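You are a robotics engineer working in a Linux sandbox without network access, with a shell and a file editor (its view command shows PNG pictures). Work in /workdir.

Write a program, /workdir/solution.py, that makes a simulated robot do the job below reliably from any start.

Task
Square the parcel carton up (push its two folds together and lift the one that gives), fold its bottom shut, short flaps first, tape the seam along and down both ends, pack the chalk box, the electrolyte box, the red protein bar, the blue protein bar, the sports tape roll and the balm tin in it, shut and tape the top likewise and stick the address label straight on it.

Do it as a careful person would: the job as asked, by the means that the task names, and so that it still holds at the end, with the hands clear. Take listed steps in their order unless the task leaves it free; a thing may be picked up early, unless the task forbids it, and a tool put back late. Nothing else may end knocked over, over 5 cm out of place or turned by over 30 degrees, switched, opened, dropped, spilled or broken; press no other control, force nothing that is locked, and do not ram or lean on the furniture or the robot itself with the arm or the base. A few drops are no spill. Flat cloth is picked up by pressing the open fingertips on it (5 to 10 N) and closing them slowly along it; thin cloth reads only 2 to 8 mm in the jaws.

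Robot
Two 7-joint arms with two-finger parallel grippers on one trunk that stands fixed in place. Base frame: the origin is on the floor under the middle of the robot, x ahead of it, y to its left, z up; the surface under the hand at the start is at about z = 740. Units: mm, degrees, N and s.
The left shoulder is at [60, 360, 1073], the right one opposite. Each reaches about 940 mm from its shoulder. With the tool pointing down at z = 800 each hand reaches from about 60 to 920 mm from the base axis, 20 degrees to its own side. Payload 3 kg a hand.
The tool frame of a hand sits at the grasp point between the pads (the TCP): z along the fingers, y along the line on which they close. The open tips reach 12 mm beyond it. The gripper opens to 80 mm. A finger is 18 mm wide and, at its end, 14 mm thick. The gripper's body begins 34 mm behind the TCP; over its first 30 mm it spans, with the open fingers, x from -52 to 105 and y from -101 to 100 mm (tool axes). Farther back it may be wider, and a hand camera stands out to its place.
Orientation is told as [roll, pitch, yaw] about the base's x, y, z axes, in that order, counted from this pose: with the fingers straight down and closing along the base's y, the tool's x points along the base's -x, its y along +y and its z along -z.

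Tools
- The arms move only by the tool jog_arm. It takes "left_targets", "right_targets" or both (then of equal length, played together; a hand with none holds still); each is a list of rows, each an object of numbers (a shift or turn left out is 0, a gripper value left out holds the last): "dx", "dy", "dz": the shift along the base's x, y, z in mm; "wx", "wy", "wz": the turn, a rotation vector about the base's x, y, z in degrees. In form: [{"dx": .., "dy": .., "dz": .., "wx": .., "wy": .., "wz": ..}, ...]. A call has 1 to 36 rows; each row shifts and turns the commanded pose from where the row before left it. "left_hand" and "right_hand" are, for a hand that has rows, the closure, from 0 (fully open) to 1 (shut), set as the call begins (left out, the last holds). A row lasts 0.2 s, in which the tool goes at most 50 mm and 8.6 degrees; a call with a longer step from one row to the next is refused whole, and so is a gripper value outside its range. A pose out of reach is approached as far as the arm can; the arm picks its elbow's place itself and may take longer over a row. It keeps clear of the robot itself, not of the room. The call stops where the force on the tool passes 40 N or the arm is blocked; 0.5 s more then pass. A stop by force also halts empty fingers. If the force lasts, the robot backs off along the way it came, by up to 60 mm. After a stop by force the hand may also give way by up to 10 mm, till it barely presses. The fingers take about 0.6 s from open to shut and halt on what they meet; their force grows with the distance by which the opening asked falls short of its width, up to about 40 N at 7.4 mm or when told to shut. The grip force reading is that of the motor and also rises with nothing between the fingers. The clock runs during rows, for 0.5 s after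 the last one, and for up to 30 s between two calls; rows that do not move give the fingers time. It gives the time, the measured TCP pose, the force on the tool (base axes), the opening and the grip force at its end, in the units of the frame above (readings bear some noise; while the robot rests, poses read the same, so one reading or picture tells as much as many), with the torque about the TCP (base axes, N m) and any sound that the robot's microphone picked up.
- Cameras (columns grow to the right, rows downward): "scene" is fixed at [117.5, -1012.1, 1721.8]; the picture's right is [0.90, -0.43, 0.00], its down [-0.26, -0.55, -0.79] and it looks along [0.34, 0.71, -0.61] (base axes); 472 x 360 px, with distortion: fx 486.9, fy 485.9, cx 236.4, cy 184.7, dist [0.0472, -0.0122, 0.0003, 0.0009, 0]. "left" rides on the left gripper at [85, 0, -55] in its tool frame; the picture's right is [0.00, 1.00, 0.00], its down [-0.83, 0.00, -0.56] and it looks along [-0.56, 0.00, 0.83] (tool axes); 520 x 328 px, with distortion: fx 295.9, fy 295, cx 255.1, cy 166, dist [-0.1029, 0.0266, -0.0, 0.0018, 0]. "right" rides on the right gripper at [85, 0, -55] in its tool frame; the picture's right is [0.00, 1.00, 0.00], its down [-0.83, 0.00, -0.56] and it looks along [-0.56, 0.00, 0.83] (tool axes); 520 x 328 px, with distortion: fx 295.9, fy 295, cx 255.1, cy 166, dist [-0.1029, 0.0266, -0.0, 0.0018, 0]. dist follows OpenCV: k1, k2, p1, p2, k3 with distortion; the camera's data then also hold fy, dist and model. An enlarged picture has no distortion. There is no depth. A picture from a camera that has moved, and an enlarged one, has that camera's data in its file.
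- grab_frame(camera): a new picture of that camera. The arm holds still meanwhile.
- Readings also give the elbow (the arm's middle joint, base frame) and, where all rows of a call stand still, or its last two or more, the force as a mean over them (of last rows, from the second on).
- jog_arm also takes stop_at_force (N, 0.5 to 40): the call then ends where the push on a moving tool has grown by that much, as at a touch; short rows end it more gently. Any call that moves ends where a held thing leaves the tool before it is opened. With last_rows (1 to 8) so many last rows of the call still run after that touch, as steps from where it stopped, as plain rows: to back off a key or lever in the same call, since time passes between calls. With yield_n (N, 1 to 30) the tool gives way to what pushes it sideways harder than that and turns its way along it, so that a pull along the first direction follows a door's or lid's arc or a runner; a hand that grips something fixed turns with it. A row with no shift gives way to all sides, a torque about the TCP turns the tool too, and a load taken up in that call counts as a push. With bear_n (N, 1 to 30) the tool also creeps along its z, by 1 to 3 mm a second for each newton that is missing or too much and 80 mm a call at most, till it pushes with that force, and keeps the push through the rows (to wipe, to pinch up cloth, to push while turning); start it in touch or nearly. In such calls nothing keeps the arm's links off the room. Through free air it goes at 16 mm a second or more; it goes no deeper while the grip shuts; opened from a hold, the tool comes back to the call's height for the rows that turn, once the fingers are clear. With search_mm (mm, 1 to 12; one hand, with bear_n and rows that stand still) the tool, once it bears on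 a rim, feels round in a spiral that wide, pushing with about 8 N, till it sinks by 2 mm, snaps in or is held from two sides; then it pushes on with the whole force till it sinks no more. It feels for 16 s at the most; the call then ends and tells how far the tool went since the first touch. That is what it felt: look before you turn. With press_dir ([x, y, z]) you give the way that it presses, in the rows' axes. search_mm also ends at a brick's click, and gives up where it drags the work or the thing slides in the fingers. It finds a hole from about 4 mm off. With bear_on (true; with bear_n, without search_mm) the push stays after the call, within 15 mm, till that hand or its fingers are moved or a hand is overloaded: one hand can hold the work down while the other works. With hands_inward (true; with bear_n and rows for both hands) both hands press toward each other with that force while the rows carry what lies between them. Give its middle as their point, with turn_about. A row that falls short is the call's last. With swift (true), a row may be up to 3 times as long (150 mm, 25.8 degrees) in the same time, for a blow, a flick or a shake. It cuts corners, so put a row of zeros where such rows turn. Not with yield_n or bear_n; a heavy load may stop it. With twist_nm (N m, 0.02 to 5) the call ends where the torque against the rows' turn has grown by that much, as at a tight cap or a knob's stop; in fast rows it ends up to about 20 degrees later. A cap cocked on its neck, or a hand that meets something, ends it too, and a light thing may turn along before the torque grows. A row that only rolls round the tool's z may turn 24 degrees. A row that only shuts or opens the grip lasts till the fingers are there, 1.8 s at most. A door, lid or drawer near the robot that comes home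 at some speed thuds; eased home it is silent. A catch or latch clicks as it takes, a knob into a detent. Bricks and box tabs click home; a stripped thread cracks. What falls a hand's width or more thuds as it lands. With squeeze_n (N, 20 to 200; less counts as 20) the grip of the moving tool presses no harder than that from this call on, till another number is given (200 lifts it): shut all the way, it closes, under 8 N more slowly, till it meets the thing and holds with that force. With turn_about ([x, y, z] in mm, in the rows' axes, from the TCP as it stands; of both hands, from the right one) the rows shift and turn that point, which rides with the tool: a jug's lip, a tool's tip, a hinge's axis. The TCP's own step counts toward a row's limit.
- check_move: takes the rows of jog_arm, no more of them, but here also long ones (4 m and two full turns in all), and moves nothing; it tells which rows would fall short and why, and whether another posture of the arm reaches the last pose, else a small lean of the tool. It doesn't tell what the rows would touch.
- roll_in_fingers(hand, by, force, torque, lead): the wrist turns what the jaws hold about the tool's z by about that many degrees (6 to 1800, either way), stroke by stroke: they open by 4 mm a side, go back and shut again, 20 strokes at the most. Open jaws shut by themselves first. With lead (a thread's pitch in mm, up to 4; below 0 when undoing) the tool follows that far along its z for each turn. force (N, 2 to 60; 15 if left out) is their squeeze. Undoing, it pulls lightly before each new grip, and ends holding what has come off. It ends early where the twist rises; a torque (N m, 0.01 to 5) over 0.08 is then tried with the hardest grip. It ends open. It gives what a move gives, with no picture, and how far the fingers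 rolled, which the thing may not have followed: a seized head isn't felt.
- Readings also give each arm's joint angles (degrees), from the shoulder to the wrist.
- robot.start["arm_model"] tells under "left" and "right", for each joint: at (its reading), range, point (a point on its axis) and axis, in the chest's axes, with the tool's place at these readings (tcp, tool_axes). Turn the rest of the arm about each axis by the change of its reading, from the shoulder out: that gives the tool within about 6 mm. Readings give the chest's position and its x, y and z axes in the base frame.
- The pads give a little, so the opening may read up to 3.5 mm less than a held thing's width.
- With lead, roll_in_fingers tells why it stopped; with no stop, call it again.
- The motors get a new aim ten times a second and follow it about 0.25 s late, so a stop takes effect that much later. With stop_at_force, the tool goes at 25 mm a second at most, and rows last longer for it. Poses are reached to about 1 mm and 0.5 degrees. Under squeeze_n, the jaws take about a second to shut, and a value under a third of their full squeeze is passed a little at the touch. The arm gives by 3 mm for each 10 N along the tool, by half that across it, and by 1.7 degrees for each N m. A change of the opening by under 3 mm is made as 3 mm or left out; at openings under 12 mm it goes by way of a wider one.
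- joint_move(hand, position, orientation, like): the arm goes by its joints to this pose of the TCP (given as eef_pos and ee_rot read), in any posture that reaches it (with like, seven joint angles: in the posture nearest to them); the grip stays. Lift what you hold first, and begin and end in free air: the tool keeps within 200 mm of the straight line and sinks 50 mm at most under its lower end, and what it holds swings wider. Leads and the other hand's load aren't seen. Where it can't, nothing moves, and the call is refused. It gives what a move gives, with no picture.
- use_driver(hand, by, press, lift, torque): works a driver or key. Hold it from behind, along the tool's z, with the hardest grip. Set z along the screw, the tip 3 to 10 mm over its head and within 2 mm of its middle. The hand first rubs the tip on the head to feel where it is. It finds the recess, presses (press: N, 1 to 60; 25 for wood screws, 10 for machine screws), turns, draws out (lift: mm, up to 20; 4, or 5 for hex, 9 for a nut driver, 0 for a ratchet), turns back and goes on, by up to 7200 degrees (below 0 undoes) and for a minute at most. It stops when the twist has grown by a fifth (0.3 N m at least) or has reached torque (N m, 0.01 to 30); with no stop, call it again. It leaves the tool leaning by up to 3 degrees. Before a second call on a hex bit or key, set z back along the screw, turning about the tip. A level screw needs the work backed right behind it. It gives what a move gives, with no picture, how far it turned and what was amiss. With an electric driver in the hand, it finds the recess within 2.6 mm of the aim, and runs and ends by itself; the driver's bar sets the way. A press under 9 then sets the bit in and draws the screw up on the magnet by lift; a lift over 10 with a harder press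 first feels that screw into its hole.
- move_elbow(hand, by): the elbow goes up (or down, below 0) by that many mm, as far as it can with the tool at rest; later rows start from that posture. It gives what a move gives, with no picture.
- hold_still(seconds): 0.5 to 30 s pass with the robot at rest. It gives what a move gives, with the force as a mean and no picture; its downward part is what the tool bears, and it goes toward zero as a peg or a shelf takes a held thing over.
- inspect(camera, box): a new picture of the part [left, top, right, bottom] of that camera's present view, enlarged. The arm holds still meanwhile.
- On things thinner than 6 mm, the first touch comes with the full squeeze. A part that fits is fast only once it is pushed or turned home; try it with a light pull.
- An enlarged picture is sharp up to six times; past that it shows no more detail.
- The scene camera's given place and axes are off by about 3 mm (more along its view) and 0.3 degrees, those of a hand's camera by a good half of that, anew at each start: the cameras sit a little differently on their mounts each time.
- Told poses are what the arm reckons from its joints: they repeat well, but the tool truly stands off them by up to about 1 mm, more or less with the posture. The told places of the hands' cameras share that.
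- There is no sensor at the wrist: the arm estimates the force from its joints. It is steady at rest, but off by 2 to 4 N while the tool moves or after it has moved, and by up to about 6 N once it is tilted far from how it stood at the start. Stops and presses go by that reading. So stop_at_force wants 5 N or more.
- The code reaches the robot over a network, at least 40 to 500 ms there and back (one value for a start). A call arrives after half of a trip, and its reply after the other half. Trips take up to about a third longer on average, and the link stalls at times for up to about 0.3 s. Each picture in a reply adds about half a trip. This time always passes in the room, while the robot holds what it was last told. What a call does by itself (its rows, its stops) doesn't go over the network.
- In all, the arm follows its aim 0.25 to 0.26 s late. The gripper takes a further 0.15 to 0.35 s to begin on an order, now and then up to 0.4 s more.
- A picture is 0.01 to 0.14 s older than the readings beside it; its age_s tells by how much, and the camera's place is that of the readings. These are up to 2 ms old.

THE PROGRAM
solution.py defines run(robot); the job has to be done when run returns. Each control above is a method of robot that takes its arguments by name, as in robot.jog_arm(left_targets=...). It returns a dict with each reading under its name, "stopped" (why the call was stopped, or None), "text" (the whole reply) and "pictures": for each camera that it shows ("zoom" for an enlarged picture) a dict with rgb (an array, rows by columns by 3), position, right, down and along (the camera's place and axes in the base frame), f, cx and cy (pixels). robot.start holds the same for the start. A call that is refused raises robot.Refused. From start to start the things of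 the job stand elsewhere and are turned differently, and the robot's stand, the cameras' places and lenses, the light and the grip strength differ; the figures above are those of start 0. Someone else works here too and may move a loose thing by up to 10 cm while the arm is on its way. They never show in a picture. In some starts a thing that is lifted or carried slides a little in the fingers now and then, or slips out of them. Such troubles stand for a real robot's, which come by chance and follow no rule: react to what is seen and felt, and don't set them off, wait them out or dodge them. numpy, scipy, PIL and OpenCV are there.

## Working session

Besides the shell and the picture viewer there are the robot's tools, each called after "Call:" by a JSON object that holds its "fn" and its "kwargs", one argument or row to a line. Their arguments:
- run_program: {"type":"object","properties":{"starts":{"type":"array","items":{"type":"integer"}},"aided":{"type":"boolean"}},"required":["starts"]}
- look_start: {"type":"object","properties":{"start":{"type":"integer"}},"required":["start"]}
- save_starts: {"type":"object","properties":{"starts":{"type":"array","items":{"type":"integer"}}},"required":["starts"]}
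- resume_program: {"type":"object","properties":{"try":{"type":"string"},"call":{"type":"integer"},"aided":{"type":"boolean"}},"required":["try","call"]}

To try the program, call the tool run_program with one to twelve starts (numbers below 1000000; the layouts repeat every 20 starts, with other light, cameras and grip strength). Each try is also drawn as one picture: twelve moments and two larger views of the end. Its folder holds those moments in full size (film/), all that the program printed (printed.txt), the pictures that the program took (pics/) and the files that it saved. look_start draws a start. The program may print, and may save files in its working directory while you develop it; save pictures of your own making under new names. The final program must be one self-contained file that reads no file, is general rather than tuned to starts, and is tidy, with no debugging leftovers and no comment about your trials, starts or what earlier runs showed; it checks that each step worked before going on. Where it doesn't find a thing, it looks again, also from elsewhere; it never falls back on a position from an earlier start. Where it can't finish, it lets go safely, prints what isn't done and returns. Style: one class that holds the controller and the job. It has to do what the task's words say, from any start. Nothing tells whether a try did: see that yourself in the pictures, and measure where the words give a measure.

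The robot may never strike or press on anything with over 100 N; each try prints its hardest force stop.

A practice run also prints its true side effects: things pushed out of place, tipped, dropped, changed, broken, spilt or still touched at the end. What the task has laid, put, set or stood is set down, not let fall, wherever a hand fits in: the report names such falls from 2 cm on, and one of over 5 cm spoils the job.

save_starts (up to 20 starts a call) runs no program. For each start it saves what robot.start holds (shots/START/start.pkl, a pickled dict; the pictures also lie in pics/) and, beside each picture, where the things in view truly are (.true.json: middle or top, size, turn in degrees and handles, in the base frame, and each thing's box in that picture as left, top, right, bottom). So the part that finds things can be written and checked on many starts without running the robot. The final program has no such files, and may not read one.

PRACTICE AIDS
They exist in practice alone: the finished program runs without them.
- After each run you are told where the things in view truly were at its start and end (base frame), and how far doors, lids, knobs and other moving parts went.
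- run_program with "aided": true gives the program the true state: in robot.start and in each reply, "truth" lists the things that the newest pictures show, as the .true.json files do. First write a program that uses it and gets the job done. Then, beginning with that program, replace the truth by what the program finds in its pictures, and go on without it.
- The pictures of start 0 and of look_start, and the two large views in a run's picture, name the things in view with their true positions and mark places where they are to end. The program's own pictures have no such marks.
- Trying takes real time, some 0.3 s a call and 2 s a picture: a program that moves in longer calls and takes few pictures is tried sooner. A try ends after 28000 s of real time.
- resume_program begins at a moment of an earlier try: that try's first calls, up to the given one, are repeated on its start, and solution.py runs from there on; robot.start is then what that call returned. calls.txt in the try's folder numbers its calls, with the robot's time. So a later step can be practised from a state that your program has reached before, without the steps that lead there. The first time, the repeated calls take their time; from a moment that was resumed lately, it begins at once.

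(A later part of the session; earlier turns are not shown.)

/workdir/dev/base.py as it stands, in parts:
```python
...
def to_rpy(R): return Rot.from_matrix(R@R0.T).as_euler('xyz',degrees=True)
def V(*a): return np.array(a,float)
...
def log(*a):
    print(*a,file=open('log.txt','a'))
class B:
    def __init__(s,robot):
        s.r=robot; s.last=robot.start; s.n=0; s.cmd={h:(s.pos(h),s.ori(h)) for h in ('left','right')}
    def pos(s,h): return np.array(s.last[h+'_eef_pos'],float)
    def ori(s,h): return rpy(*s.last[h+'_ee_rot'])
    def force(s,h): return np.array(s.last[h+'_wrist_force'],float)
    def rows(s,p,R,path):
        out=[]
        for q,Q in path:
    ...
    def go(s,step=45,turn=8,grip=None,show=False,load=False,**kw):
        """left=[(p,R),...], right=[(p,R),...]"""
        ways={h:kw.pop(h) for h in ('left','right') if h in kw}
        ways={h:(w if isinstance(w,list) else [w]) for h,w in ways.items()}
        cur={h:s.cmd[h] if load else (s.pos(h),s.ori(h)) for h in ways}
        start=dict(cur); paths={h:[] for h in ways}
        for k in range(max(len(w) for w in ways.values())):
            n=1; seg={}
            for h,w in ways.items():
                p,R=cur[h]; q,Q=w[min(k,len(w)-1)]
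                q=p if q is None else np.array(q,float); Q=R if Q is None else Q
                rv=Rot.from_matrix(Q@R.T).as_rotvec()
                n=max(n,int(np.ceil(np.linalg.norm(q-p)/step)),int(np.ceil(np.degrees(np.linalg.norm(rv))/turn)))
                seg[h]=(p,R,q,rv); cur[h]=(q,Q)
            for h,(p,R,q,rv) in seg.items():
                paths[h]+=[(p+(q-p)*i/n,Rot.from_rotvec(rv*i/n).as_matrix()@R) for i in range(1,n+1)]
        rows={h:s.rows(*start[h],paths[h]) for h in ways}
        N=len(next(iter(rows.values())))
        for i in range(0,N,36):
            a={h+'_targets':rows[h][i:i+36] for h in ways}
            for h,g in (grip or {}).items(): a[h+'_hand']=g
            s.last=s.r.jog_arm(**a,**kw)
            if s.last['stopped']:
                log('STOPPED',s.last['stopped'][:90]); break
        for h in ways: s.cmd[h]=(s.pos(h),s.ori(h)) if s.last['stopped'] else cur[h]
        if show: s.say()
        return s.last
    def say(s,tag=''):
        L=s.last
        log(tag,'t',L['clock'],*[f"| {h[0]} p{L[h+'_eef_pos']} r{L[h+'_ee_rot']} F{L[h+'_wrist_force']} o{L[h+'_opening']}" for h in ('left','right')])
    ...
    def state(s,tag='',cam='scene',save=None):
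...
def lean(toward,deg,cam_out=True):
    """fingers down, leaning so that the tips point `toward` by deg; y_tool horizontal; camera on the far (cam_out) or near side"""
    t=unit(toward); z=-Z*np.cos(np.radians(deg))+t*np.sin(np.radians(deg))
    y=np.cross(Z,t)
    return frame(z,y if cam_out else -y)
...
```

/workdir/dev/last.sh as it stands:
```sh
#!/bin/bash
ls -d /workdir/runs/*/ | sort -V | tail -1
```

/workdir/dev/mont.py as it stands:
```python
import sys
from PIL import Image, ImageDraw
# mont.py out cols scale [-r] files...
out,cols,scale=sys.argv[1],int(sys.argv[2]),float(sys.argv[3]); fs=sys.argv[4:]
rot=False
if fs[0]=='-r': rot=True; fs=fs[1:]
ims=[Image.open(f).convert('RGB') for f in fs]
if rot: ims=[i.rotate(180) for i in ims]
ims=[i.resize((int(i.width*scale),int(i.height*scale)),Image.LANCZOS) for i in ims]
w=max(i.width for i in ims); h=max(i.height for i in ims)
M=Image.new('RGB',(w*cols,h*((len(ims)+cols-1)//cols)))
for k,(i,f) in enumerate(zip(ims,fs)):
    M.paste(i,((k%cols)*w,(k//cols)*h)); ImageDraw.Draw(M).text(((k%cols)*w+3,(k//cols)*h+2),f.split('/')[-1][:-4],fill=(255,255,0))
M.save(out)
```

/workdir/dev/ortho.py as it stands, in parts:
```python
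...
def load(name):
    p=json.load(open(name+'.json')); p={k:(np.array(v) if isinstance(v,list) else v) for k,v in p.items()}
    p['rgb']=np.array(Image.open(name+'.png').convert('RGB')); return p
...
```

View /tmp/m.png

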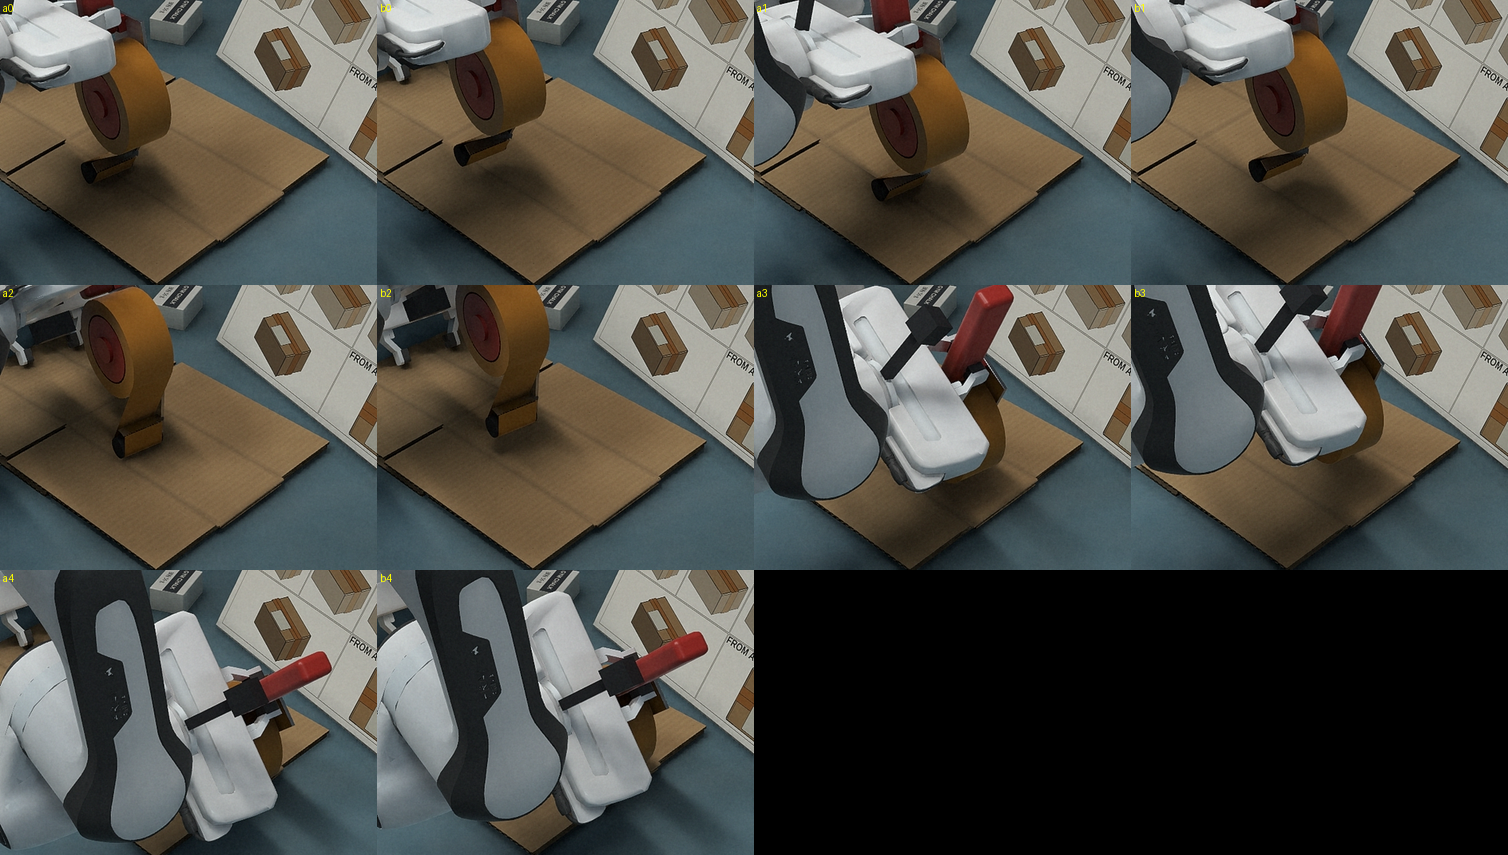

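```bash
cd /workdir
sed -n '/^def run/,$p' runs/010_start19/solution.py; cat runs/010_start19/log.txt | tail -30
python3 - <<'EOF'
import json,glob,numpy as np
for n in range(20):
    T={}
    for f in glob.glob(f'/workdir/shots/{n}/pics/*.true.json')+glob.glob(f'/workdir/shots/{n}/*.true.json'):
        d=json.load(open(f)); d=d['things'] if isinstance(d,dict) and 'things' in d else d
        for t in d: T[t['name']]=t
    g=lambda k:(f"{T[k]['centre'][0]:.0f},{T[k]['centre'][1]:.0f},{T[k].get('yaw',0):.0f}" if k in T and 'centre' in T[k] else '-')
    c=T.get('parcel carton'); s='-'
    if c:
        a=np.radians(c['yaw']); s=f"{c['centre'][0]+85*np.cos(a):.0f},{c['centre'][1]+85*np.sin(a):.0f},{c['yaw']:.0f}"
    print(n,'flat',s,'| leaf',g('leaflet'),'| gun',g('red tape gun'),'| label',g('address label'),'| items',*[g(k).rsplit(',',1)[0] for k in ('chalk box','electrolyte box','red protein bar','blue protein bar','sports tape roll','balm tin')])
print(T.get('leaflet'))
EOF
```

```text
def run(robot):
    b=B(robot)
    c=V(531,112,740); e=V(np.cos(np.radians(-79)),np.sin(np.radians(-79)),0); a=np.cross(Z,e)
    A=c-120*e; Bp=c+120*e; C=c+290*e
    RL=lean(e,0); RR=rpy(0,0,-79)
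    pL=A-e*18+Z*13.2; pR=C+e*22+Z*13.5
    b.go(left=(pL+Z*150,RL),right=(pR+Z*150,RR),grip={'left':0.3,'right':0.6})
    b.go(left=(pL+Z*15,RL),right=(pR+Z*15,RR))
    b.go(left=(pL,RL),right=(pR,RR),step=3)
    b.go(left=(pL+e*21,RL),right=(pR-e*25,RR),step=3,load=True,show=True)
    b.state('touch')
    l0=b.cmd['left'][0]; r0=b.cmd['right'][0]
    def pre(th): return np.interp(th,[2,6,12,25,45],[0,0,7,9.5,10.5])
    def pt(th):
        t=np.radians(th); t0=np.radians(2)
        return r0+e*(170*(np.cos(t)-np.cos(t0))+pre(th))+Z*170*(np.sin(t)-np.sin(t0))
    prev=2
    for th in [4,8,12,20,30,40,48]:
        xs=np.linspace(prev,th,4)[1:]
        b.go(right=[(pt(x),RR) for x in xs],left=[(l0-e*pre(x),RL) for x in xs],load=True)
        prev=th
        b.state(f'th{th}',save=f'a{th:03d}')
    b.go(right=(pt(48)+e*15,RR),load=True,step=5)
    b.state('released',save='b')
    b.last=robot.hold_still(seconds=10)
    b.state('later')
    RL=lean(e,55)
    b.go(left=[(pL+Z*90-e*10,None),(A+Z*90-e*10,RL)])
    b.go(left=(A+Z*90-e*14,RL),right=(pt(48),RR),step=5)
    prev=48
    for th in [60,70,80,90,100]:
        xs=np.linspace(prev,th,4)[1:]
        b.go(right=[(pt(x)-Z*8,RR) for x in xs],load=True)
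        prev=th
        b.state(f'th{th}',save=f'a{th:03d}')
    b.go(right=(pt(100)+e*45-Z*8,RR),left=(A+Z*90-e*40,RL),load=True,step=5)
    b.state('released',save='b2')
    b.last=robot.hold_still(seconds=10)
    b.state('later')
 t 8.4 | l p[507.6, 236.6, 752.9] r[-0.4, 0.4, -78.8] F[-6.3, 25.0, 4.5] o55.9 | r p[588.4, -182.4, 753.2] r[0.0, -0.3, -79.0] F[2.1, -22.1, -1.4] o31.9
touch c [532.0, 111.0, 742.0] -79.0 0 kw=178.0 lw=2.0 FL [-6, 25, 4] FR [2, -22, -1]
th4 c [532.0, 111.0, 742.0] -79.0 0 kw=176.3 lw=3.7 FL [-6, 25, 4] FR [3, -23, -1]
th8 c [532.0, 111.0, 742.0] -79.0 0 kw=172.4 lw=7.6 FL [-5, 19, 3] FR [5, -20, -1]
th12 c [532.0, 112.0, 742.0] -79.0 0 kw=168.3 lw=11.7 FL [-3, 9, 2] FR [1, -9, 1]
th20 c [532.0, 112.0, 742.0] -79.0 0 kw=160.3 lw=19.7 FL [-2, 7, 1] FR [0, -9, 0]
th30 c [532.0, 112.0, 742.0] -79.0 0 kw=150.1 lw=29.9 rw=29.9 FL [-2, 6, 1] FR [-1, -5, 1]
th40 c [532.0, 112.0, 742.0] -79.0 0 kw=139.9 lw=40.1 rw=40.1 FL [-1, 4, 0] FR [1, -8, 4]
th48 c [532.0, 111.0, 742.0] -79.0 0 kw=131.6 lw=48.4 rw=48.4 FL [-2, 5, 1] FR [1, -6, 4]
released c [532.0, 111.0, 747.0] -79.0 2 kw=139.6 lw=40.4 rw=40.4 FL [-2, 3, 1] FR [-1, -1, -1]
later c [532.0, 111.0, 747.0] -79.0 2 kw=139.5 lw=40.5 rw=40.5 FL [-2, 3, 1] FR [-1, -2, -1]
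th60 c [530.0, 121.0, 785.0] -79.0 21 kw=104.0 lw=76.0 rw=76.0 FL [-1, 0, 0] FR [-1, -3, 2]
th70 c [530.0, 121.0, 785.0] -79.0 21 kw=93.3 lw=86.7 rw=86.7 FL [-1, 0, 0] FR [0, -3, 0]
th80 c [530.0, 121.0, 785.0] -79.0 21 kw=82.4 lw=97.6 rw=97.6 FL [-1, 0, -1] FR [1, -1, 2]
th90 c [531.0, 121.0, 785.0] -79.0 21 kw=72.2 lw=107.8 rw=107.8 FL [-1, 0, -1] FR [0, -1, 0]
th100 c [531.0, 120.0, 786.0] -79.0 21 kw=61.3 lw=118.7 rw=118.7 FL [-1, -1, 0] FR [-2, 0, 1]
released c [525.0, 146.0, 785.0] -79.0 21 kw=86.9 lw=93.1 rw=93.1 FL [0, -1, -1] FR [-1, 0, 0]
later c [525.0, 146.0, 785.0] -79.0 21 kw=86.8 lw=93.2 rw=93.2 FL [0, -1, -1] FR [-1, 0, 0]
0 flat 536,23,-73 | leaf - | gun - | label 665,-468,-75 | items 691,191 543,334 706,300 786,417 580,470 642,392
1 flat 546,-82,-90 | leaf - | gun 530,-363,-13 | label - | items 511,180 708,193 404,189 753,55 513,303 510,398
2 flat 638,-20,-90 | leaf - | gun 637,-306,2 | label 713,-465,-90 | items 781,230 664,394 500,233 462,345 777,352 608,276
3 flat 615,-64,-81 | leaf - | gun - | label 641,-514,-85 | items 758,235 404,171 363,53 512,212 477,374 559,391
4 flat 488,-20,-90 | leaf 857,-25,-90 | gun - | label 563,-465,-90 | items 519,475 626,402 570,239 410,431 677,268 513,369
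5 flat 611,-55,-96 | leaf - | gun - | label 633,-514,-107 | items 808,212 538,422 535,228 708,267 645,424 727,390
6 flat 438,-20,-90 | leaf - | gun - | label 513,-465,-90 | items 661,186 588,417 304,367 439,227 598,275 440,392
7 flat 460,28,-87 | leaf - | gun - | label 458,-406,-94 | items 623,224 390,329 302,433 395,511 633,379 520,412
8 flat 622,-46,-117 | leaf - | gun - | label 794,-465,-93 | items 561,460 722,309 549,341 822,171 732,475 500,251
9 flat 438,30,-90 | leaf 807,25,-90 | gun - | label 513,-415,-90 | items 640,169 589,455 308,375 417,302 390,461 529,316
10 flat 588,-70,-90 | leaf - | gun 587,-356,2 | label 663,-515,-90 | items 784,39 683,218 449,349 548,220 573,413 742,323
11 flat 511,-137,-77 | leaf - | gun - | label 570,-622,-68 | items 649,121 674,249 470,218 731,18 417,349 555,301
12 flat 601,-47,-81 | leaf - | gun - | label 777,-462,-122 | items 737,275 505,341 508,217 616,245 565,428 877,270
13 flat 398,-26,-85 | leaf - | gun - | label 549,-471,-87 | items 428,339 609,-71 468,274 556,387 416,454 301,271
14 flat 513,46,-75 | leaf 914,96,-93 | gun 613,-200,-5 | label 562,-397,-70 | items 382,434 708,189 738,461 533,369 433,574 542,520
15 flat 596,-98,-58 | leaf - | gun 673,-353,3 | label 545,-510,-111 | items 803,107 591,251 687,169 665,428 441,266 491,371
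16 flat 488,-20,-90 | leaf - | gun - | label 563,-465,-90 | items 370,416 720,254 347,294 645,397 460,467 559,424
17 flat 533,14,-93 | leaf 866,47,-89 | gun - | label 645,-463,-73 | items 700,521 640,416 500,342 442,434 656,265 532,481
18 flat 542,56,-83 | leaf - | gun - | label 691,-513,-108 | items 754,200 747,308 758,43 461,391 568,330 664,421
19 flat 547,29,-79 | leaf 839,-98,-92 | gun - | label 655,-490,-85 | items 749,205 423,409 402,268 639,383 336,393 533,442
{'name': 'leaflet', 'centre': [839.0, -98.0, 873.0], 'size': [420.0, 193.0, 265.0], 'yaw': -92.0, 'tilt': 0, 'foot_top_z': [740.0, 1005.0], 'box': [-10, 266, 126, 339]}
```

```bash
cd /workdir; cat > dev/e1.py <<'EOF'
def run(robot):
    b=B(robot)
    c=V(531,112,740); e=V(np.cos(np.radians(-79)),np.sin(np.radians(-79)),0)
    A=c-120*e
    def L(th,pre):
        lam=np.interp(th,[15,75],[0,48]); t=np.radians(th); l=np.radians(lam)
        sh=0.75*170*(1-np.cos(t)); zc=1.2+18*np.sin(l)
        s=sh+max(0,zc-5)/np.tan(t)-(12*np.sin(l)+9*np.cos(l))+pre
        return A+e*s+Z*(1.2+12*np.cos(l)+9*np.sin(l)),lean(e,lam,False)
    def Rr(th,pre,down=0):
        t=np.radians(th); sh=0.75*170*(1-np.cos(np.radians(min(th,75))))
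        lam=max(0,th-90); R=lean(-e,lam,False)
        C=A+e*(sh+240+170*np.cos(t))+Z*(170*np.sin(t)+1.5)
        return C-R[:,0]*(9-pre)+R[:,2]*(down-6),R
    pre=lambda th: np.interp(th,[2,6,12,25,45],[12,12,5,2.5,1.5])
    l0,r0=L(2,-9),Rr(2,-13)
    log(to_rpy(l0[1]),to_rpy(r0[1]),l0[0],r0[0])
    b.go(left=(l0[0]+Z*150,l0[1]),right=(r0[0]+Z*150,r0[1]),grip={'left':0.3,'right':0.6})
    b.go(left=(l0[0]+Z*15,l0[1]),right=(r0[0]+Z*15,r0[1]))
    b.go(left=l0,right=r0,step=3)
    b.go(left=L(2,12),right=Rr(2,12),step=3,load=True,show=True)
    b.state('touch')
    prev=2
    for th in [6,12,25,40,55,65,75]:
        xs=np.linspace(prev,th,5)[1:]
        b.go(right=[Rr(x,pre(x)) for x in xs],left=[L(x,pre(x)) for x in xs],load=True)
        prev=th
        b.state(f'th{th}',save=f'a{th:03d}')
    for d in (15,30,36,40,43,46,49):
        b.go(right=Rr(75,1.5,d),load=True,step=4); b.state(f'down{d}')
        if b.force('right')[2]>12: break
    p,R=b.cmd['left']
    b.go(left=[(p-e*20,R),(p-e*60+Z*120,R)],load=True); b.state('left off',save='b0')
    prev=75
    for th in [90,105,120,90]:
        xs=np.linspace(prev,th,5)[1:]
        b.go(right=[Rr(x,1.5,d) for x in xs],load=True)
        prev=th
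        b.state(f'th{th}',save=f'c{th:03d}')
    p,R=b.cmd['right']
    b.go(right=[(p+Z*8+e*5,R),(p+Z*12+e*40,R),(p+Z*100+e*60,R)],load=True,step=10)
    b.state('released',save='d')
    b.last=robot.hold_still(seconds=20)
    b.state('later')
EOF
cat dev/base.py dev/e1.py > solution.py
```

```text
(no output)
```

Call:
{"fn": "run_program", "kwargs": {
  "starts": [19],
  "aided": true
}}

```text
start 19: the program ran to its end; ended at 61 s after 41 calls; force stops 4, the hardest at 58 N; side effects: starter left is still touched; picture: runs/016_start19/film.png
truly, at the start (base frame, mm): parcel carton middle [531.0, 112.0, 742.0], turned -79.0 degrees; chalk box middle [749.0, 205.0, 757.0], turned -147.0 degrees; parcel carton inside top [488.0, 103.0, 828.0], turned -79.0 degrees; electrolyte box middle [423.0, 409.0, 753.0], turned 93.0 degrees; red protein bar middle [402.0, 268.0, 749.0], turned -124.0 degrees; blue protein bar middle [639.0, 383.0, 749.0], turned -178.0 degrees; sports tape roll middle [336.0, 393.0, 752.0], turned -133.0 degrees; balm tin middle [533.0, 442.0, 751.0], turned 87.0 degrees; address label middle [655.0, -490.0, 815.0], turned -85.0 degrees; parcel carton back wall middle [565.0, -55.0, 752.0], turned to 178.0 degrees (shut 90.0, open 0.0); parcel carton back top flap middle [657.0, -36.0, 752.0], turned to 0.0 degrees (shut 90.0, open 0.0); parcel carton right wall middle [572.0, -89.0, 745.0], turned to 2.0 degrees (shut 90.0, open 0.0); parcel carton right top flap middle [660.0, -71.0, 745.0], turned to -0.0 degrees (shut 90.0, open 0.0); parcel carton back bottom flap middle [473.0, -73.0, 752.0], turned to 0.0 degrees (shut 90.0, open 0.0); parcel carton right bottom flap middle [483.0, -107.0, 745.0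], turned to -0.0 degrees (shut 90.0, open 0.0); leaflet middle [839.0, -98.0, 873.0], turned -92.0 degrees
truly, at the end (base frame, mm): parcel carton middle [529.0, 129.0, 806.0], turned -79.0 degrees; chalk box middle [749.0, 205.0, 757.0], turned -147.0 degrees; parcel carton inside top [494.0, 76.0, 879.0], turned -79.0 degrees; electrolyte box middle [423.0, 409.0, 753.0], turned 93.0 degrees; red protein bar middle [402.0, 268.0, 749.0], turned -124.0 degrees; blue protein bar middle [639.0, 383.0, 749.0], turned -178.0 degrees; sports tape roll middle [336.0, 393.0, 752.0], turned -133.0 degrees; balm tin middle [533.0, 442.0, 751.0], turned 87.0 degrees; address label middle [655.0, -490.0, 815.0], turned -85.0 degrees; parcel carton left wall middle [526.0, 145.0, 873.0], turned to 32.1 degrees (shut 90.0, open 0.0); parcel carton left bottom flap middle [438.0, 127.0, 873.0], turned to 0.0 degrees (shut 90.0, open 0.0); parcel carton left top flap middle [614.0, 162.0, 873.0], turned to 0.0 degrees (shut 90.0, open 0.0); parcel carton front bottom flap middle [437.0, 111.0, 806.0], turned to 0.1 degrees (shut 90.0, open 0.0); parcel carton front top flap middle [621.0, 147.0, 806.0], turned to 0.2 degrees (shut 90.0, open 0.0); parcel carton back wall middle [562.0, -39.0, 809.0], turned to 147.9 degrees (shut 90.0, open 0.0); parcel carton back bottom flap middle [470.0, -57.0, 809.0], turned to 0.0 degrees (shut 90.0, open 0.0)
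truly, parts that move: parcel carton back wall turns from 90 (shut) to 0 (open) degrees: 178 at the start, 76 to 178 on the way, 147.9 at the end; parcel carton back top flap turns from 90 (shut) to 0 (open) degrees: 0 at the start, 0 to 0 on the way, 0 at the end; parcel carton right wall turns from 90 (shut) to 0 (open) degrees: 2 at the start, 2 to 104 on the way, 36.2 at the end; parcel carton right top flap turns from 90 (shut) to 0 (open) degrees: -0 at the start, -0 to -0 on the way, -0 at the end; parcel carton back bottom flap turns from 90 (shut) to 0 (open) degrees: 0 at the start, 0 to 0 on the way, 0 at the end; parcel carton right bottom flap turns from 90 (shut) to 0 (open) degrees: -0 at the start, -0 to -0 on the way, -0 at the end; parcel carton left wall turns from 90 (shut) to 0 (open) degrees: 2 at the start, 2 to 104 on the way, 32.1 at the end; parcel carton left top flap turns from 90 (shut) to 0 (open) degrees: 0 at the start, 0 to 0 on the way, 0 at the end
```

```bash
cd /workdir; D=$(dev/last.sh); cat $D/log.txt; python3 dev/mont.py /tmp/m.png 3 1.0 $D/{a040,a075,b0,c105,c120,d}.png
```

```text
[  0.   0. 101.] [  0.   0. -79.] [504.68317869 247.38830877 753.2       ] [ 590.52746654 -194.24226705  753.43291444]
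 t 8.9 | l p[506.9, 236.3, 752.7] r[0.0, -0.7, 101.3] F[-6.7, 28.4, 5.0] o55.9 | r p[589.1, -182.3, 753.8] r[-0.1, -0.5, -79.0] F[5.1, -27.6, 1.9] o31.9
touch c [532.0, 111.0, 742.0] -79.0 0 kw=178.0 lw=2.0 FL [-7, 28, 5] FR [5, -28, 2]
th6 c [532.0, 110.0, 742.0] -79.0 0 kw=174.1 lw=5.9 FL [-7, 28, 5] FR [4, -24, 0]
th12 c [532.0, 109.0, 742.0] -79.0 0 kw=168.3 lw=11.7 FL [-4, 14, 3] FR [1, -11, -1]
th25 c [534.0, 101.0, 742.0] -79.0 0 kw=154.6 lw=25.4 FL [-1, 8, -1] FR [1, -5, 1]
th40 c [538.0, 82.0, 744.0] -79.0 1 kw=138.4 lw=41.6 rw=41.6 FL [-3, 10, 0] FR [-2, -6, 4]
STOPPED stopped in row 4 (left hand): the force on the tool passed its limit at 44 N (the readings
th55 c [541.0, 58.0, 746.0] -79.0 1 kw=122.9 lw=57.1 rw=57.1 FL [-2, 1, -1] FR [0, -1, 1]
STOPPED stopped in row 2 (left hand): the force on the tool passed its limit at 40 N (the readings
th65 c [542.0, 53.0, 746.0] -79.0 1 kw=120.2 lw=59.8 rw=59.8 FL [-1, 1, 3] FR [0, 0, 0]
STOPPED stopped in row 3 (left hand): the force on the tool passed its limit at 40 N (the readings
th75 c [543.0, 47.0, 746.0] -79.0 1 kw=116.3 lw=63.7 rw=63.7 FL [0, 0, 1] FR [-1, 0, 0]
down15 c [544.0, 47.0, 746.0] -79.0 2 kw=111.9 lw=68.1 rw=68.1 FL [0, 2, -2] FR [0, -3, 2]
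down30 c [544.0, 47.0, 746.0] -79.0 2 kw=111.5 lw=68.5 rw=68.5 FL [-1, 2, -1] FR [-1, 1, 1]
down36 c [544.0, 47.0, 746.0] -79.0 2 kw=112.0 lw=68.0 rw=68.0 FL [-1, 2, -2] FR [-3, -4, 10]
down40 c [544.0, 48.0, 746.0] -79.0 2 kw=112.8 lw=67.2 rw=67.2 FL [-1, 3, -2] FR [-1, -7, 17]
left off c [531.0, 115.0, 825.0] -79.0 21 kw=128.2 lw=51.8 rw=51.8 FL [2, 0, -1] FR [0, 0, 0]
th90 c [529.0, 123.0, 808.0] -79.0 30 kw=103.5 lw=76.5 rw=76.5 FL [1, 1, 0] FR [0, -2, -1]
th105 c [529.0, 127.0, 806.0] -79.0 32 kw=83.6 lw=96.4 rw=96.4 FL [1, 3, 1] FR [-2, -4, 3]
STOPPED stopped in row 4 (right hand): the force on the tool passed its limit at 58 N (the reading
th120 c [529.0, 130.0, 807.0] -79.0 33 kw=76.0 lw=104.0 rw=104.0 FL [0, 2, 1] FR [-3, -4, 1]
th90 c [529.0, 129.0, 806.0] -79.0 32 kw=147.8 lw=32.2 FL [1, 0, 0] FR [1, 0, 0]
released c [529.0, 129.0, 806.0] -79.0 32 kw=147.9 lw=32.1 FL [0, 0, 0] FR [-1, 1, 0]
later c [529.0, 129.0, 806.0] -79.0 32 kw=147.9 lw=32.1 FL [0, 0, 0] FR [-1, 1, 0]
```

View /tmp/m.png

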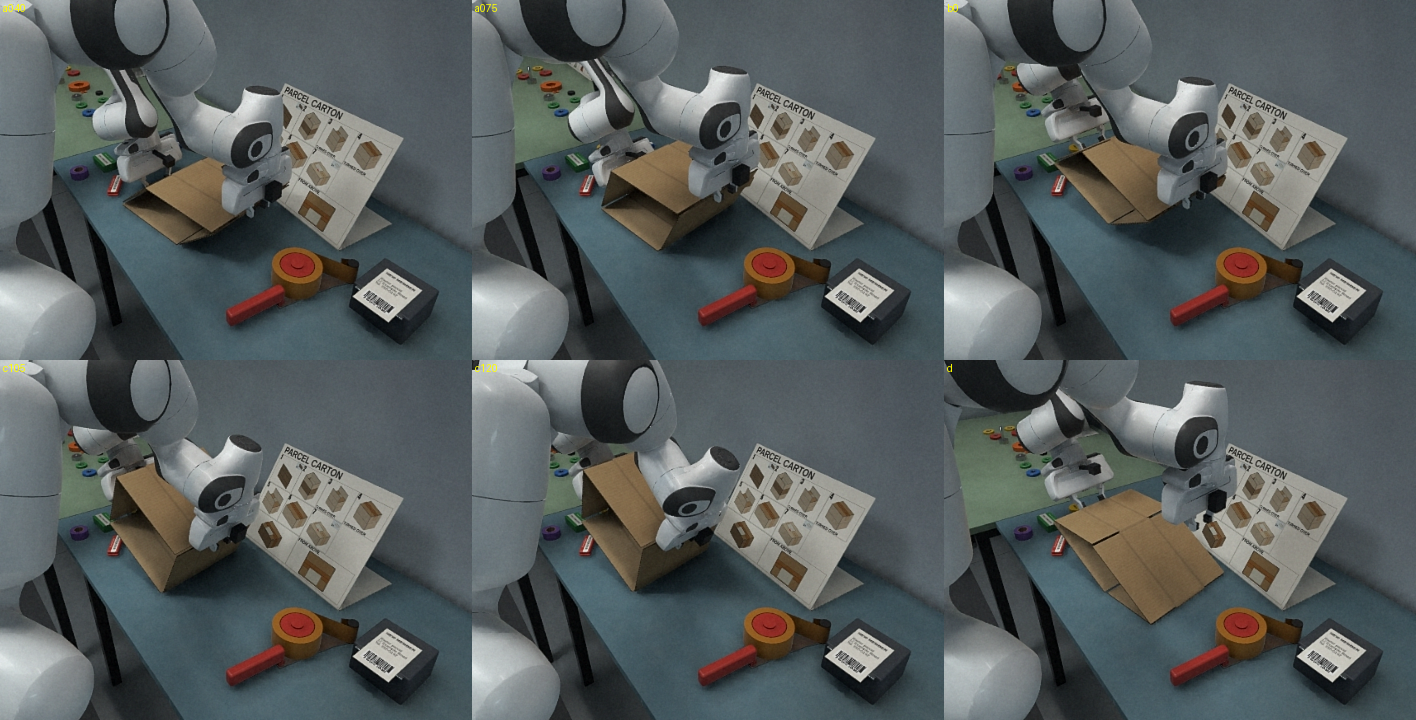

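```bash
cd /workdir; sed -i "s/s.last\['stopped'\]\[:90\]/s.last['stopped'][:s.cut]/g; s/^class B:/class B:\n    cut=400/" dev/base.py
python3 - <<'EOF'
s=open('/workdir/dev/e1.py').read()
i=s.index("    prev=2\n")
s=s[:i]+'''    prev=2
    def arc(prev,th,free=0):
        xs=np.linspace(prev,th,5)[1:]
        b.go(right=[Rr(x,pre(x)-free) for x in xs],left=[L(x,pre(x)) for x in xs],load=True)
        b.state(f'th{th}',save=f'a{th:03d}'); return th
    for th in [6,12,25,40,50,55,60,65,70,75]:
        prev=arc(prev,th)
    b.say()
    p,R=b.cmd['right']
    for th in [65,55,45,35,25,15]:
        t=np.radians(th); t0=np.radians(75)
        b.go(right=(p+170*(e*(np.cos(t)-np.cos(t0))+Z*(np.sin(t)-np.sin(t0))),R),load=True,step=8); b.state(f'back{th}')
    b.last=robot.hold_still(seconds=20)
    b.state('later',save='d')
'''
s=s.replace("zc=1.2+18*np.sin(l)","z0=np.interp(th,[12,30],[1.2,4]); zc=z0+18*np.sin(l)").replace("Z*(1.2+12","Z*(z0+12")
open('/workdir/dev/e1.py','w').write(s)
EOF
cat dev/base.py dev/e1.py > solution.py
```

```text
(no output)
```

Call:
{"fn": "run_program", "kwargs": {
  "starts": [19],
  "aided": true
}}

```text
start 19: the program ran to its end; ended at 58 s after 39 calls; force stops 0; side effects: starter is still touched; starter right is still touched; starter left is still touched; parcel gun is still touched; picture: runs/017_start19/film.png
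truly, at the start (base frame, mm): parcel carton middle [531.0, 112.0, 742.0], turned -79.0 degrees; chalk box middle [749.0, 205.0, 757.0], turned -147.0 degrees; parcel carton inside top [488.0, 103.0, 828.0], turned -79.0 degrees; electrolyte box middle [423.0, 409.0, 753.0], turned 93.0 degrees; red protein bar middle [402.0, 268.0, 749.0], turned -124.0 degrees; blue protein bar middle [639.0, 383.0, 749.0], turned -178.0 degrees; sports tape roll middle [336.0, 393.0, 752.0], turned -133.0 degrees; balm tin middle [533.0, 442.0, 751.0], turned 87.0 degrees; address label middle [655.0, -490.0, 815.0], turned -85.0 degrees; parcel carton back wall middle [565.0, -55.0, 752.0], turned to 178.0 degrees (shut 90.0, open 0.0); parcel carton back top flap middle [657.0, -36.0, 752.0], turned to 0.0 degrees (shut 90.0, open 0.0); parcel carton right wall middle [572.0, -89.0, 745.0], turned to 2.0 degrees (shut 90.0, open 0.0); parcel carton right top flap middle [660.0, -71.0, 745.0], turned to -0.0 degrees (shut 90.0, open 0.0); parcel carton back bottom flap middle [473.0, -73.0, 752.0], turned to 0.0 degrees (shut 90.0, open 0.0); parcel carton right bottom flap middle [483.0, -107.0, 745.0], turned to -0.0 degrees (shut 90.0, open 0.0); leaflet middle [839.0, -98.0, 873.0], turned -92.0 degrees
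truly, at the end (base frame, mm): parcel carton middle [551.0, 16.0, 748.0], turned -79.0 degrees; chalk box middle [749.0, 205.0, 757.0], turned -147.0 degrees; parcel carton inside top [508.0, 3.0, 834.0], turned -79.0 degrees; electrolyte box middle [423.0, 409.0, 753.0], turned 93.0 degrees; red protein bar middle [402.0, 268.0, 749.0], turned -124.0 degrees; blue protein bar middle [639.0, 383.0, 749.0], turned -178.0 degrees; sports tape roll middle [336.0, 393.0, 752.0], turned -133.0 degrees; balm tin middle [533.0, 442.0, 751.0], turned 87.0 degrees; address label middle [655.0, -490.0, 815.0], turned -85.0 degrees; red tape gun middle [545.0, -330.0, 772.0], turned -5.0 degrees; parcel carton left wall middle [543.0, 57.0, 789.0], turned to 24.7 degrees (shut 90.0, open 0.0); parcel carton right bottom flap middle [501.0, -197.0, 773.0], turned to -0.0 degrees (shut 90.0, open 0.0); parcel carton back wall middle [581.0, -139.0, 815.0], turned to 155.3 degrees (shut 90.0, open 0.0); parcel carton left bottom flap middle [454.0, 40.0, 789.0], turned to 0.0 degrees (shut 90.0, open 0.0); parcel carton left top flap middle [631.0, 74.0, 789.0], turned to 0.0 degrees (shut 90.0, open 0.0); parcel carton back top flap middle [673.0, -121.0, 815.0], turned to 0.0 degrees (shut 90.0, open 0.0)
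truly, parts that move: parcel carton back wall turns from 90 (shut) to 0 (open) degrees: 178 at the start, 99.5 to 178 on the way, 155.3 at the end; parcel carton back top flap turns from 90 (shut) to 0 (open) degrees: 0 at the start, 0 to 0 on the way, 0 at the end; parcel carton right wall turns from 90 (shut) to 0 (open) degrees: 2 at the start, 2 to 80.5 on the way, 51.3 at the end; parcel carton right top flap turns from 90 (shut) to 0 (open) degrees: -0 at the start, -0 to -0 on the way, -0 at the end; parcel carton back bottom flap turns from 90 (shut) to 0 (open) degrees: 0 at the start, 0 to 0 on the way, 0 at the end; parcel carton right bottom flap turns from 90 (shut) to 0 (open) degrees: -0 at the start, -0 to -0 on the way, -0 at the end; parcel carton left wall turns from 90 (shut) to 0 (open) degrees: 2 at the start, 2 to 80.5 on the way, 24.7 at the end; parcel carton left top flap turns from 90 (shut) to 0 (open) degrees: 0 at the start, 0 to 0 on the way, 0 at the end
```

```bash
cd /workdir; D=$(dev/last.sh); cat $D/log.txt
```

```text
[  0.   0. 101.] [  0.   0. -79.] [504.68317869 247.38830877 753.2       ] [ 590.52746654 -194.24226705  753.43291444]
 t 8.9 | l p[507.7, 236.1, 752.7] r[0.0, -0.6, 101.1] F[-5.7, 26.6, 8.1] o55.9 | r p[589.0, -182.8, 752.8] r[-0.3, -0.2, -79.1] F[3.2, -22.7, 0.7] o31.9
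touch c [532.0, 110.0, 742.0] -79.0 0 kw=178.0 lw=2.0 FL [-6, 27, 8] FR [3, -23, 1]
th6 c [532.0, 110.0, 742.0] -79.0 0 kw=174.3 lw=5.7 FL [-6, 28, 8] FR [4, -24, 0]
th12 c [532.0, 109.0, 742.0] -79.0 0 kw=168.4 lw=11.6 FL [-3, 12, 5] FR [2, -12, -2]
th25 c [534.0, 100.0, 742.0] -79.0 0 kw=154.8 lw=25.2 FL [-2, 8, -2] FR [2, -9, 0]
th40 c [538.0, 79.0, 745.0] -79.0 1 kw=137.6 lw=42.4 rw=42.4 FL [-3, 13, 0] FR [-1, -9, 5]
th50 c [542.0, 63.0, 746.0] -79.0 2 kw=125.7 lw=54.3 rw=54.3 FL [-2, 9, -2] FR [1, -8, 7]
th55 c [543.0, 52.0, 747.0] -79.0 2 kw=118.7 lw=61.3 rw=61.3 FL [-2, 3, -4] FR [0, 0, 0]
th60 c [545.0, 42.0, 748.0] -79.0 2 kw=113.9 lw=66.1 rw=66.1 FL [-1, 1, -2] FR [-1, -1, -1]
th65 c [547.0, 33.0, 748.0] -79.0 2 kw=109.1 lw=70.9 rw=70.9 FL [0, 2, -3] FR [1, -1, 0]
th70 c [548.0, 24.0, 749.0] -79.0 2 kw=104.7 lw=75.3 rw=75.3 FL [1, 2, -2] FR [0, 1, 0]
th75 c [550.0, 14.0, 751.0] -79.0 2 kw=99.5 lw=80.5 rw=80.5 FL [0, 2, -2] FR [0, -1, 0]
 t 26.9 | l p[524.1, 146.5, 757.8] r[-0.2, 47.8, 100.9] F[0.5, 1.9, -1.9] o55.9 | r p[581.8, -150.0, 911.4] r[-0.3, -0.1, -79.1] F[-0.3, -0.9, -0.2] o31.9
back65 c [550.0, 14.0, 750.0] -79.0 2 kw=109.4 lw=70.6 rw=70.6 FL [0, 1, -2] FR [0, 2, -2]
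back55 c [550.0, 14.0, 749.0] -79.0 3 kw=118.8 lw=61.2 rw=61.2 FL [1, 1, -2] FR [0, 2, -1]
back45 c [550.0, 15.0, 748.0] -79.0 3 kw=128.7 lw=51.3 FL [0, 1, -1] FR [-2, -1, 1]
back35 c [550.0, 15.0, 748.0] -79.0 3 kw=138.5 lw=41.5 FL [0, 2, -1] FR [-1, -2, 2]
back25 c [550.0, 16.0, 748.0] -79.0 3 kw=148.7 lw=31.3 FL [0, 4, -1] FR [0, -4, 2]
back15 c [550.0, 16.0, 748.0] -79.0 3 kw=155.3 lw=24.7 FL [0, 1, 0] FR [-6, 1, 23]
later c [551.0, 16.0, 748.0] -79.0 3 kw=155.3 lw=24.7 FL [0, 1, 0] FR [-5, 1, 22]
```

```bash
cd /workdir; python3 - <<'EOF'
s=open('/workdir/dev/e1.py').read()
i=s.index("    prev=2\n")
s=s[:i]+'''    prev=2
    def arc(prev,th,free=0):
        xs=np.linspace(prev,th,5)[1:]
        b.go(right=[Rr(x,pre(x)-free) for x in xs],left=[L(x,pre(x)) for x in xs],load=True)
        b.state(f'th{th}',save=f'a{th:03d}'); return th
    for th in [6,12,25,40,55,75]:
        prev=arc(prev,th)
    pl,Rl=b.cmd['left']; pr,Rg=b.cmd['right']
    tip=pr+Rg@V(9,0,6)
    def dia(tau):
        t=np.radians(tau); R=lean(-e,max(0,tau-20),False)
        return (pl+240*(e*(1-np.cos(t))+Z*np.sin(t)),Rl),(tip-R@V(9,0,6),R)
    prev=0
    for tau in [10,20,35,50,65,75,65,50,35,20,10,0]:
        w=[dia(x) for x in np.linspace(prev,tau,5)[1:]]; prev=tau
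        b.go(left=[x[0] for x in w],right=[x[1] for x in w],load=True); b.state(f'tau{tau}',save=f'b{b.n:02d}'); b.n+=1
    b.go(left=(pl-e*90,Rl),load=True,step=5); b.state('left off',save='c')
    b.go(right=(pr+e*40,Rg),load=True,step=5); b.state('right off',save='c2')
    b.last=robot.hold_still(seconds=20)
    b.state('later',save='d')
'''
s=s.replace("0.75*170","0.6*170")
open('/workdir/dev/e1.py','w').write(s)
EOF
cat dev/base.py dev/e1.py > solution.py
```

```text
(no output)
```

Call:
{"fn": "run_program", "kwargs": {
  "starts": [19],
  "aided": true
}}

```text
start 19: the program ran to its end; ended at 70 s after 47 calls; force stops 2, the hardest at 48 N; side effects: none; picture: runs/018_start19/film.png
truly, at the start (base frame, mm): parcel carton middle [531.0, 112.0, 742.0], turned -79.0 degrees; chalk box middle [749.0, 205.0, 757.0], turned -147.0 degrees; parcel carton inside top [488.0, 103.0, 828.0], turned -79.0 degrees; electrolyte box middle [423.0, 409.0, 753.0], turned 93.0 degrees; red protein bar middle [402.0, 268.0, 749.0], turned -124.0 degrees; blue protein bar middle [639.0, 383.0, 749.0], turned -178.0 degrees; sports tape roll middle [336.0, 393.0, 752.0], turned -133.0 degrees; balm tin middle [533.0, 442.0, 751.0], turned 87.0 degrees; address label middle [655.0, -490.0, 815.0], turned -85.0 degrees; parcel carton back wall middle [565.0, -55.0, 752.0], turned to 178.0 degrees (shut 90.0, open 0.0); parcel carton back top flap middle [657.0, -36.0, 752.0], turned to 0.0 degrees (shut 90.0, open 0.0); parcel carton right wall middle [572.0, -89.0, 745.0], turned to 2.0 degrees (shut 90.0, open 0.0); parcel carton right top flap middle [660.0, -71.0, 745.0], turned to -0.0 degrees (shut 90.0, open 0.0); parcel carton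 back bottom flap middle [473.0, -73.0, 752.0], turned to 0.0 degrees (shut 90.0, open 0.0); parcel carton right bottom flap middle [483.0, -107.0, 745.0], turned to -0.0 degrees (shut 90.0, open 0.0); leaflet middle [839.0, -98.0, 873.0], turned -92.0 degrees
truly, at the end (base frame, mm): parcel carton middle [544.0, 44.0, 742.0], turned -79.0 degrees; chalk box middle [749.0, 205.0, 757.0], turned -147.0 degrees; electrolyte box middle [423.0, 409.0, 753.0], turned 93.0 degrees; red protein bar middle [402.0, 268.0, 749.0], turned -124.0 degrees; blue protein bar middle [639.0, 383.0, 749.0], turned -178.0 degrees; sports tape roll middle [336.0, 393.0, 752.0], turned -133.0 degrees; balm tin middle [533.0, 442.0, 751.0], turned 87.0 degrees; address label middle [655.0, -490.0, 815.0], turned -85.0 degrees; parcel carton right wall middle [575.0, -107.0, 821.0], turned to 67.4 degrees (shut 90.0, open 0.0); parcel carton left wall middle [527.0, 131.0, 823.0], turned to 67.4 degrees (shut 90.0, open 0.0); parcel carton right bottom flap middle [487.0, -125.0, 821.0], turned to -0.0 degrees (shut 90.0, open 0.0); parcel carton right top flap middle [663.0, -89.0, 821.0], turned to -0.0 degrees (shut 90.0, open 0.0); parcel carton back wall middle [557.0, -20.0, 902.0], turned to 112.6 degrees (shut 90.0, open 0.0); parcel carton left top flap middle [615.0, 149.0, 823.0], turned to 0.0 degrees (shut 90.0, open 0.0); parcel carton left bottom flap middle [438.0, 114.0, 823.0], turned to 0.0 degrees (shut 90.0, open 0.0); parcel carton back bottom flap middle [465.0, -38.0, 902.0], turned to 0.0 degrees (shut 90.0, open 0.0)
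truly, parts that move: parcel carton back wall turns from 90 (shut) to 0 (open) degrees: 178 at the start, 45 to 178 on the way, 112.6 at the end; parcel carton back top flap turns from 90 (shut) to 0 (open) degrees: 0 at the start, 0 to 0 on the way, 0 at the end; parcel carton right wall turns from 90 (shut) to 0 (open) degrees: 2 at the start, 2 to 135 on the way, 67.4 at the end; parcel carton right top flap turns from 90 (shut) to 0 (open) degrees: -0 at the start, -0 to -0 on the way, -0 at the end; parcel carton back bottom flap turns from 90 (shut) to 0 (open) degrees: 0 at the start, 0 to 0 on the way, 0 at the end; parcel carton right bottom flap turns from 90 (shut) to 0 (open) degrees: -0 at the start, -0 to -0 on the way, -0 at the end; parcel carton left wall turns from 90 (shut) to 0 (open) degrees: 2 at the start, 2 to 135 on the way, 67.4 at the end; parcel carton left top flap turns from 90 (shut) to 0 (open) degrees: 0 at the start, 0 to 0 on the way, 0 at the end
```

```bash
cd /workdir; D=$(dev/last.sh); cat $D/log.txt; python3 dev/mont.py /tmp/m.png 3 1.0 $D/{b01,b03,b05,b07,b09,d}.png
```

```text
[  0.   0. 101.] [  0.   0. -79.] [504.68021468 247.40355728 753.2       ] [ 590.52450253 -194.22701854  753.43291444]
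 t 8.9 | l p[507.7, 236.4, 752.7] r[0.0, -0.6, 101.2] F[-5.8, 27.0, 7.1] o55.9 | r p[588.9, -182.5, 752.8] r[-0.3, -0.5, -79.1] F[3.1, -23.9, 1.4] o31.9
touch c [532.0, 111.0, 742.0] -79.0 0 kw=178.0 lw=2.0 FL [-6, 27, 7] FR [3, -24, 1]
th6 c [532.0, 111.0, 742.0] -79.0 0 kw=174.3 lw=5.7 FL [-6, 29, 7] FR [4, -24, 0]
th12 c [532.0, 110.0, 742.0] -79.0 0 kw=168.3 lw=11.7 FL [-3, 13, 4] FR [1, -11, -1]
th25 c [533.0, 102.0, 743.0] -79.0 1 kw=154.6 lw=25.4 FL [-1, 8, -2] FR [2, -9, 2]
th40 c [537.0, 86.0, 745.0] -79.0 1 kw=137.7 lw=42.3 rw=42.3 FL [-3, 12, -1] FR [-2, -8, 5]
th55 c [541.0, 64.0, 746.0] -79.0 2 kw=119.3 lw=60.7 rw=60.7 FL [-2, 2, -2] FR [1, -2, 2]
th75 c [547.0, 34.0, 749.0] -79.0 3 kw=99.4 lw=80.6 rw=80.6 FL [0, 2, -3] FR [0, 0, 0]
tau10 c [546.0, 33.0, 770.0] -79.0 13 kw=90.1 lw=89.9 rw=89.9 FL [1, 1, -3] FR [-1, 1, 0]
tau20 c [547.0, 28.0, 790.0] -79.0 23 kw=80.6 lw=99.4 rw=99.4 FL [1, 2, -2] FR [0, 0, 0]
tau35 c [551.0, 16.0, 819.0] -79.0 38 kw=67.1 lw=112.9 rw=112.9 FL [1, 2, -1] FR [-2, 0, -3]
tau50 c [553.0, 1.0, 840.0] -79.0 56 kw=51.7 lw=128.3 rw=128.3 FL [-1, 2, -2] FR [-3, -1, -1]
tau65 c [558.0, -13.0, 861.0] -80.0 73 kw=45.0 lw=135.0 rw=135.0 FL [-5, 18, 8] FR [2, -19, -11]
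STOPPED stopped in row 4 (right hand): the force on the tool passed its limit at 48 N (the readings are from after the stop); the commanded pose is now the measured one
tau75 c [561.0, -17.0, 868.0] -80.0 78 kw=45.0 lw=135.0 rw=135.0 FL [2, 0, 1] FR [-1, -1, -3]
STOPPED stopped in row 3 (right hand): the force on the tool passed its limit at 48 N (the readings are from after the stop); the commanded pose is now the measured one
tau65 c [559.0, -18.0, 872.0] -79.0 80 kw=45.0 lw=135.0 rw=135.0 FL [0, 3, 1] FR [-2, -4, -3]
tau50 c [552.0, 6.0, 842.0] -79.0 58 kw=52.9 lw=127.1 rw=127.1 FL [-1, 8, 11] FR [-3, -2, 2]
tau35 c [549.0, 24.0, 819.0] -79.0 41 kw=67.7 lw=112.3 rw=112.3 FL [-4, 13, 12] FR [-4, -4, 7]
tau20 c [547.0, 35.0, 791.0] -79.0 24 kw=82.2 lw=97.8 rw=97.8 FL [-4, 15, 7] FR [-3, -4, 13]
tau10 c [546.0, 38.0, 770.0] -78.0 13 kw=91.7 lw=88.3 rw=88.3 FL [-3, 16, 4] FR [-2, -5, 16]
tau0 c [547.0, 38.0, 748.0] -78.0 3 kw=100.8 lw=79.2 rw=79.2 FL [-1, 13, 0] FR [-1, -5, 17]
left off c [547.0, 38.0, 742.0] -78.0 0 kw=104.2 lw=75.8 rw=75.8 FL [0, -1, -1] FR [-1, -4, 16]
right off c [544.0, 44.0, 742.0] -79.0 0 kw=112.6 lw=67.4 rw=67.4 FL [0, -1, -1] FR [-1, -1, 0]
later c [544.0, 44.0, 742.0] -79.0 0 kw=112.6 lw=67.4 rw=67.4 FL [-1, -1, -1] FR [-1, -1, 0]
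```

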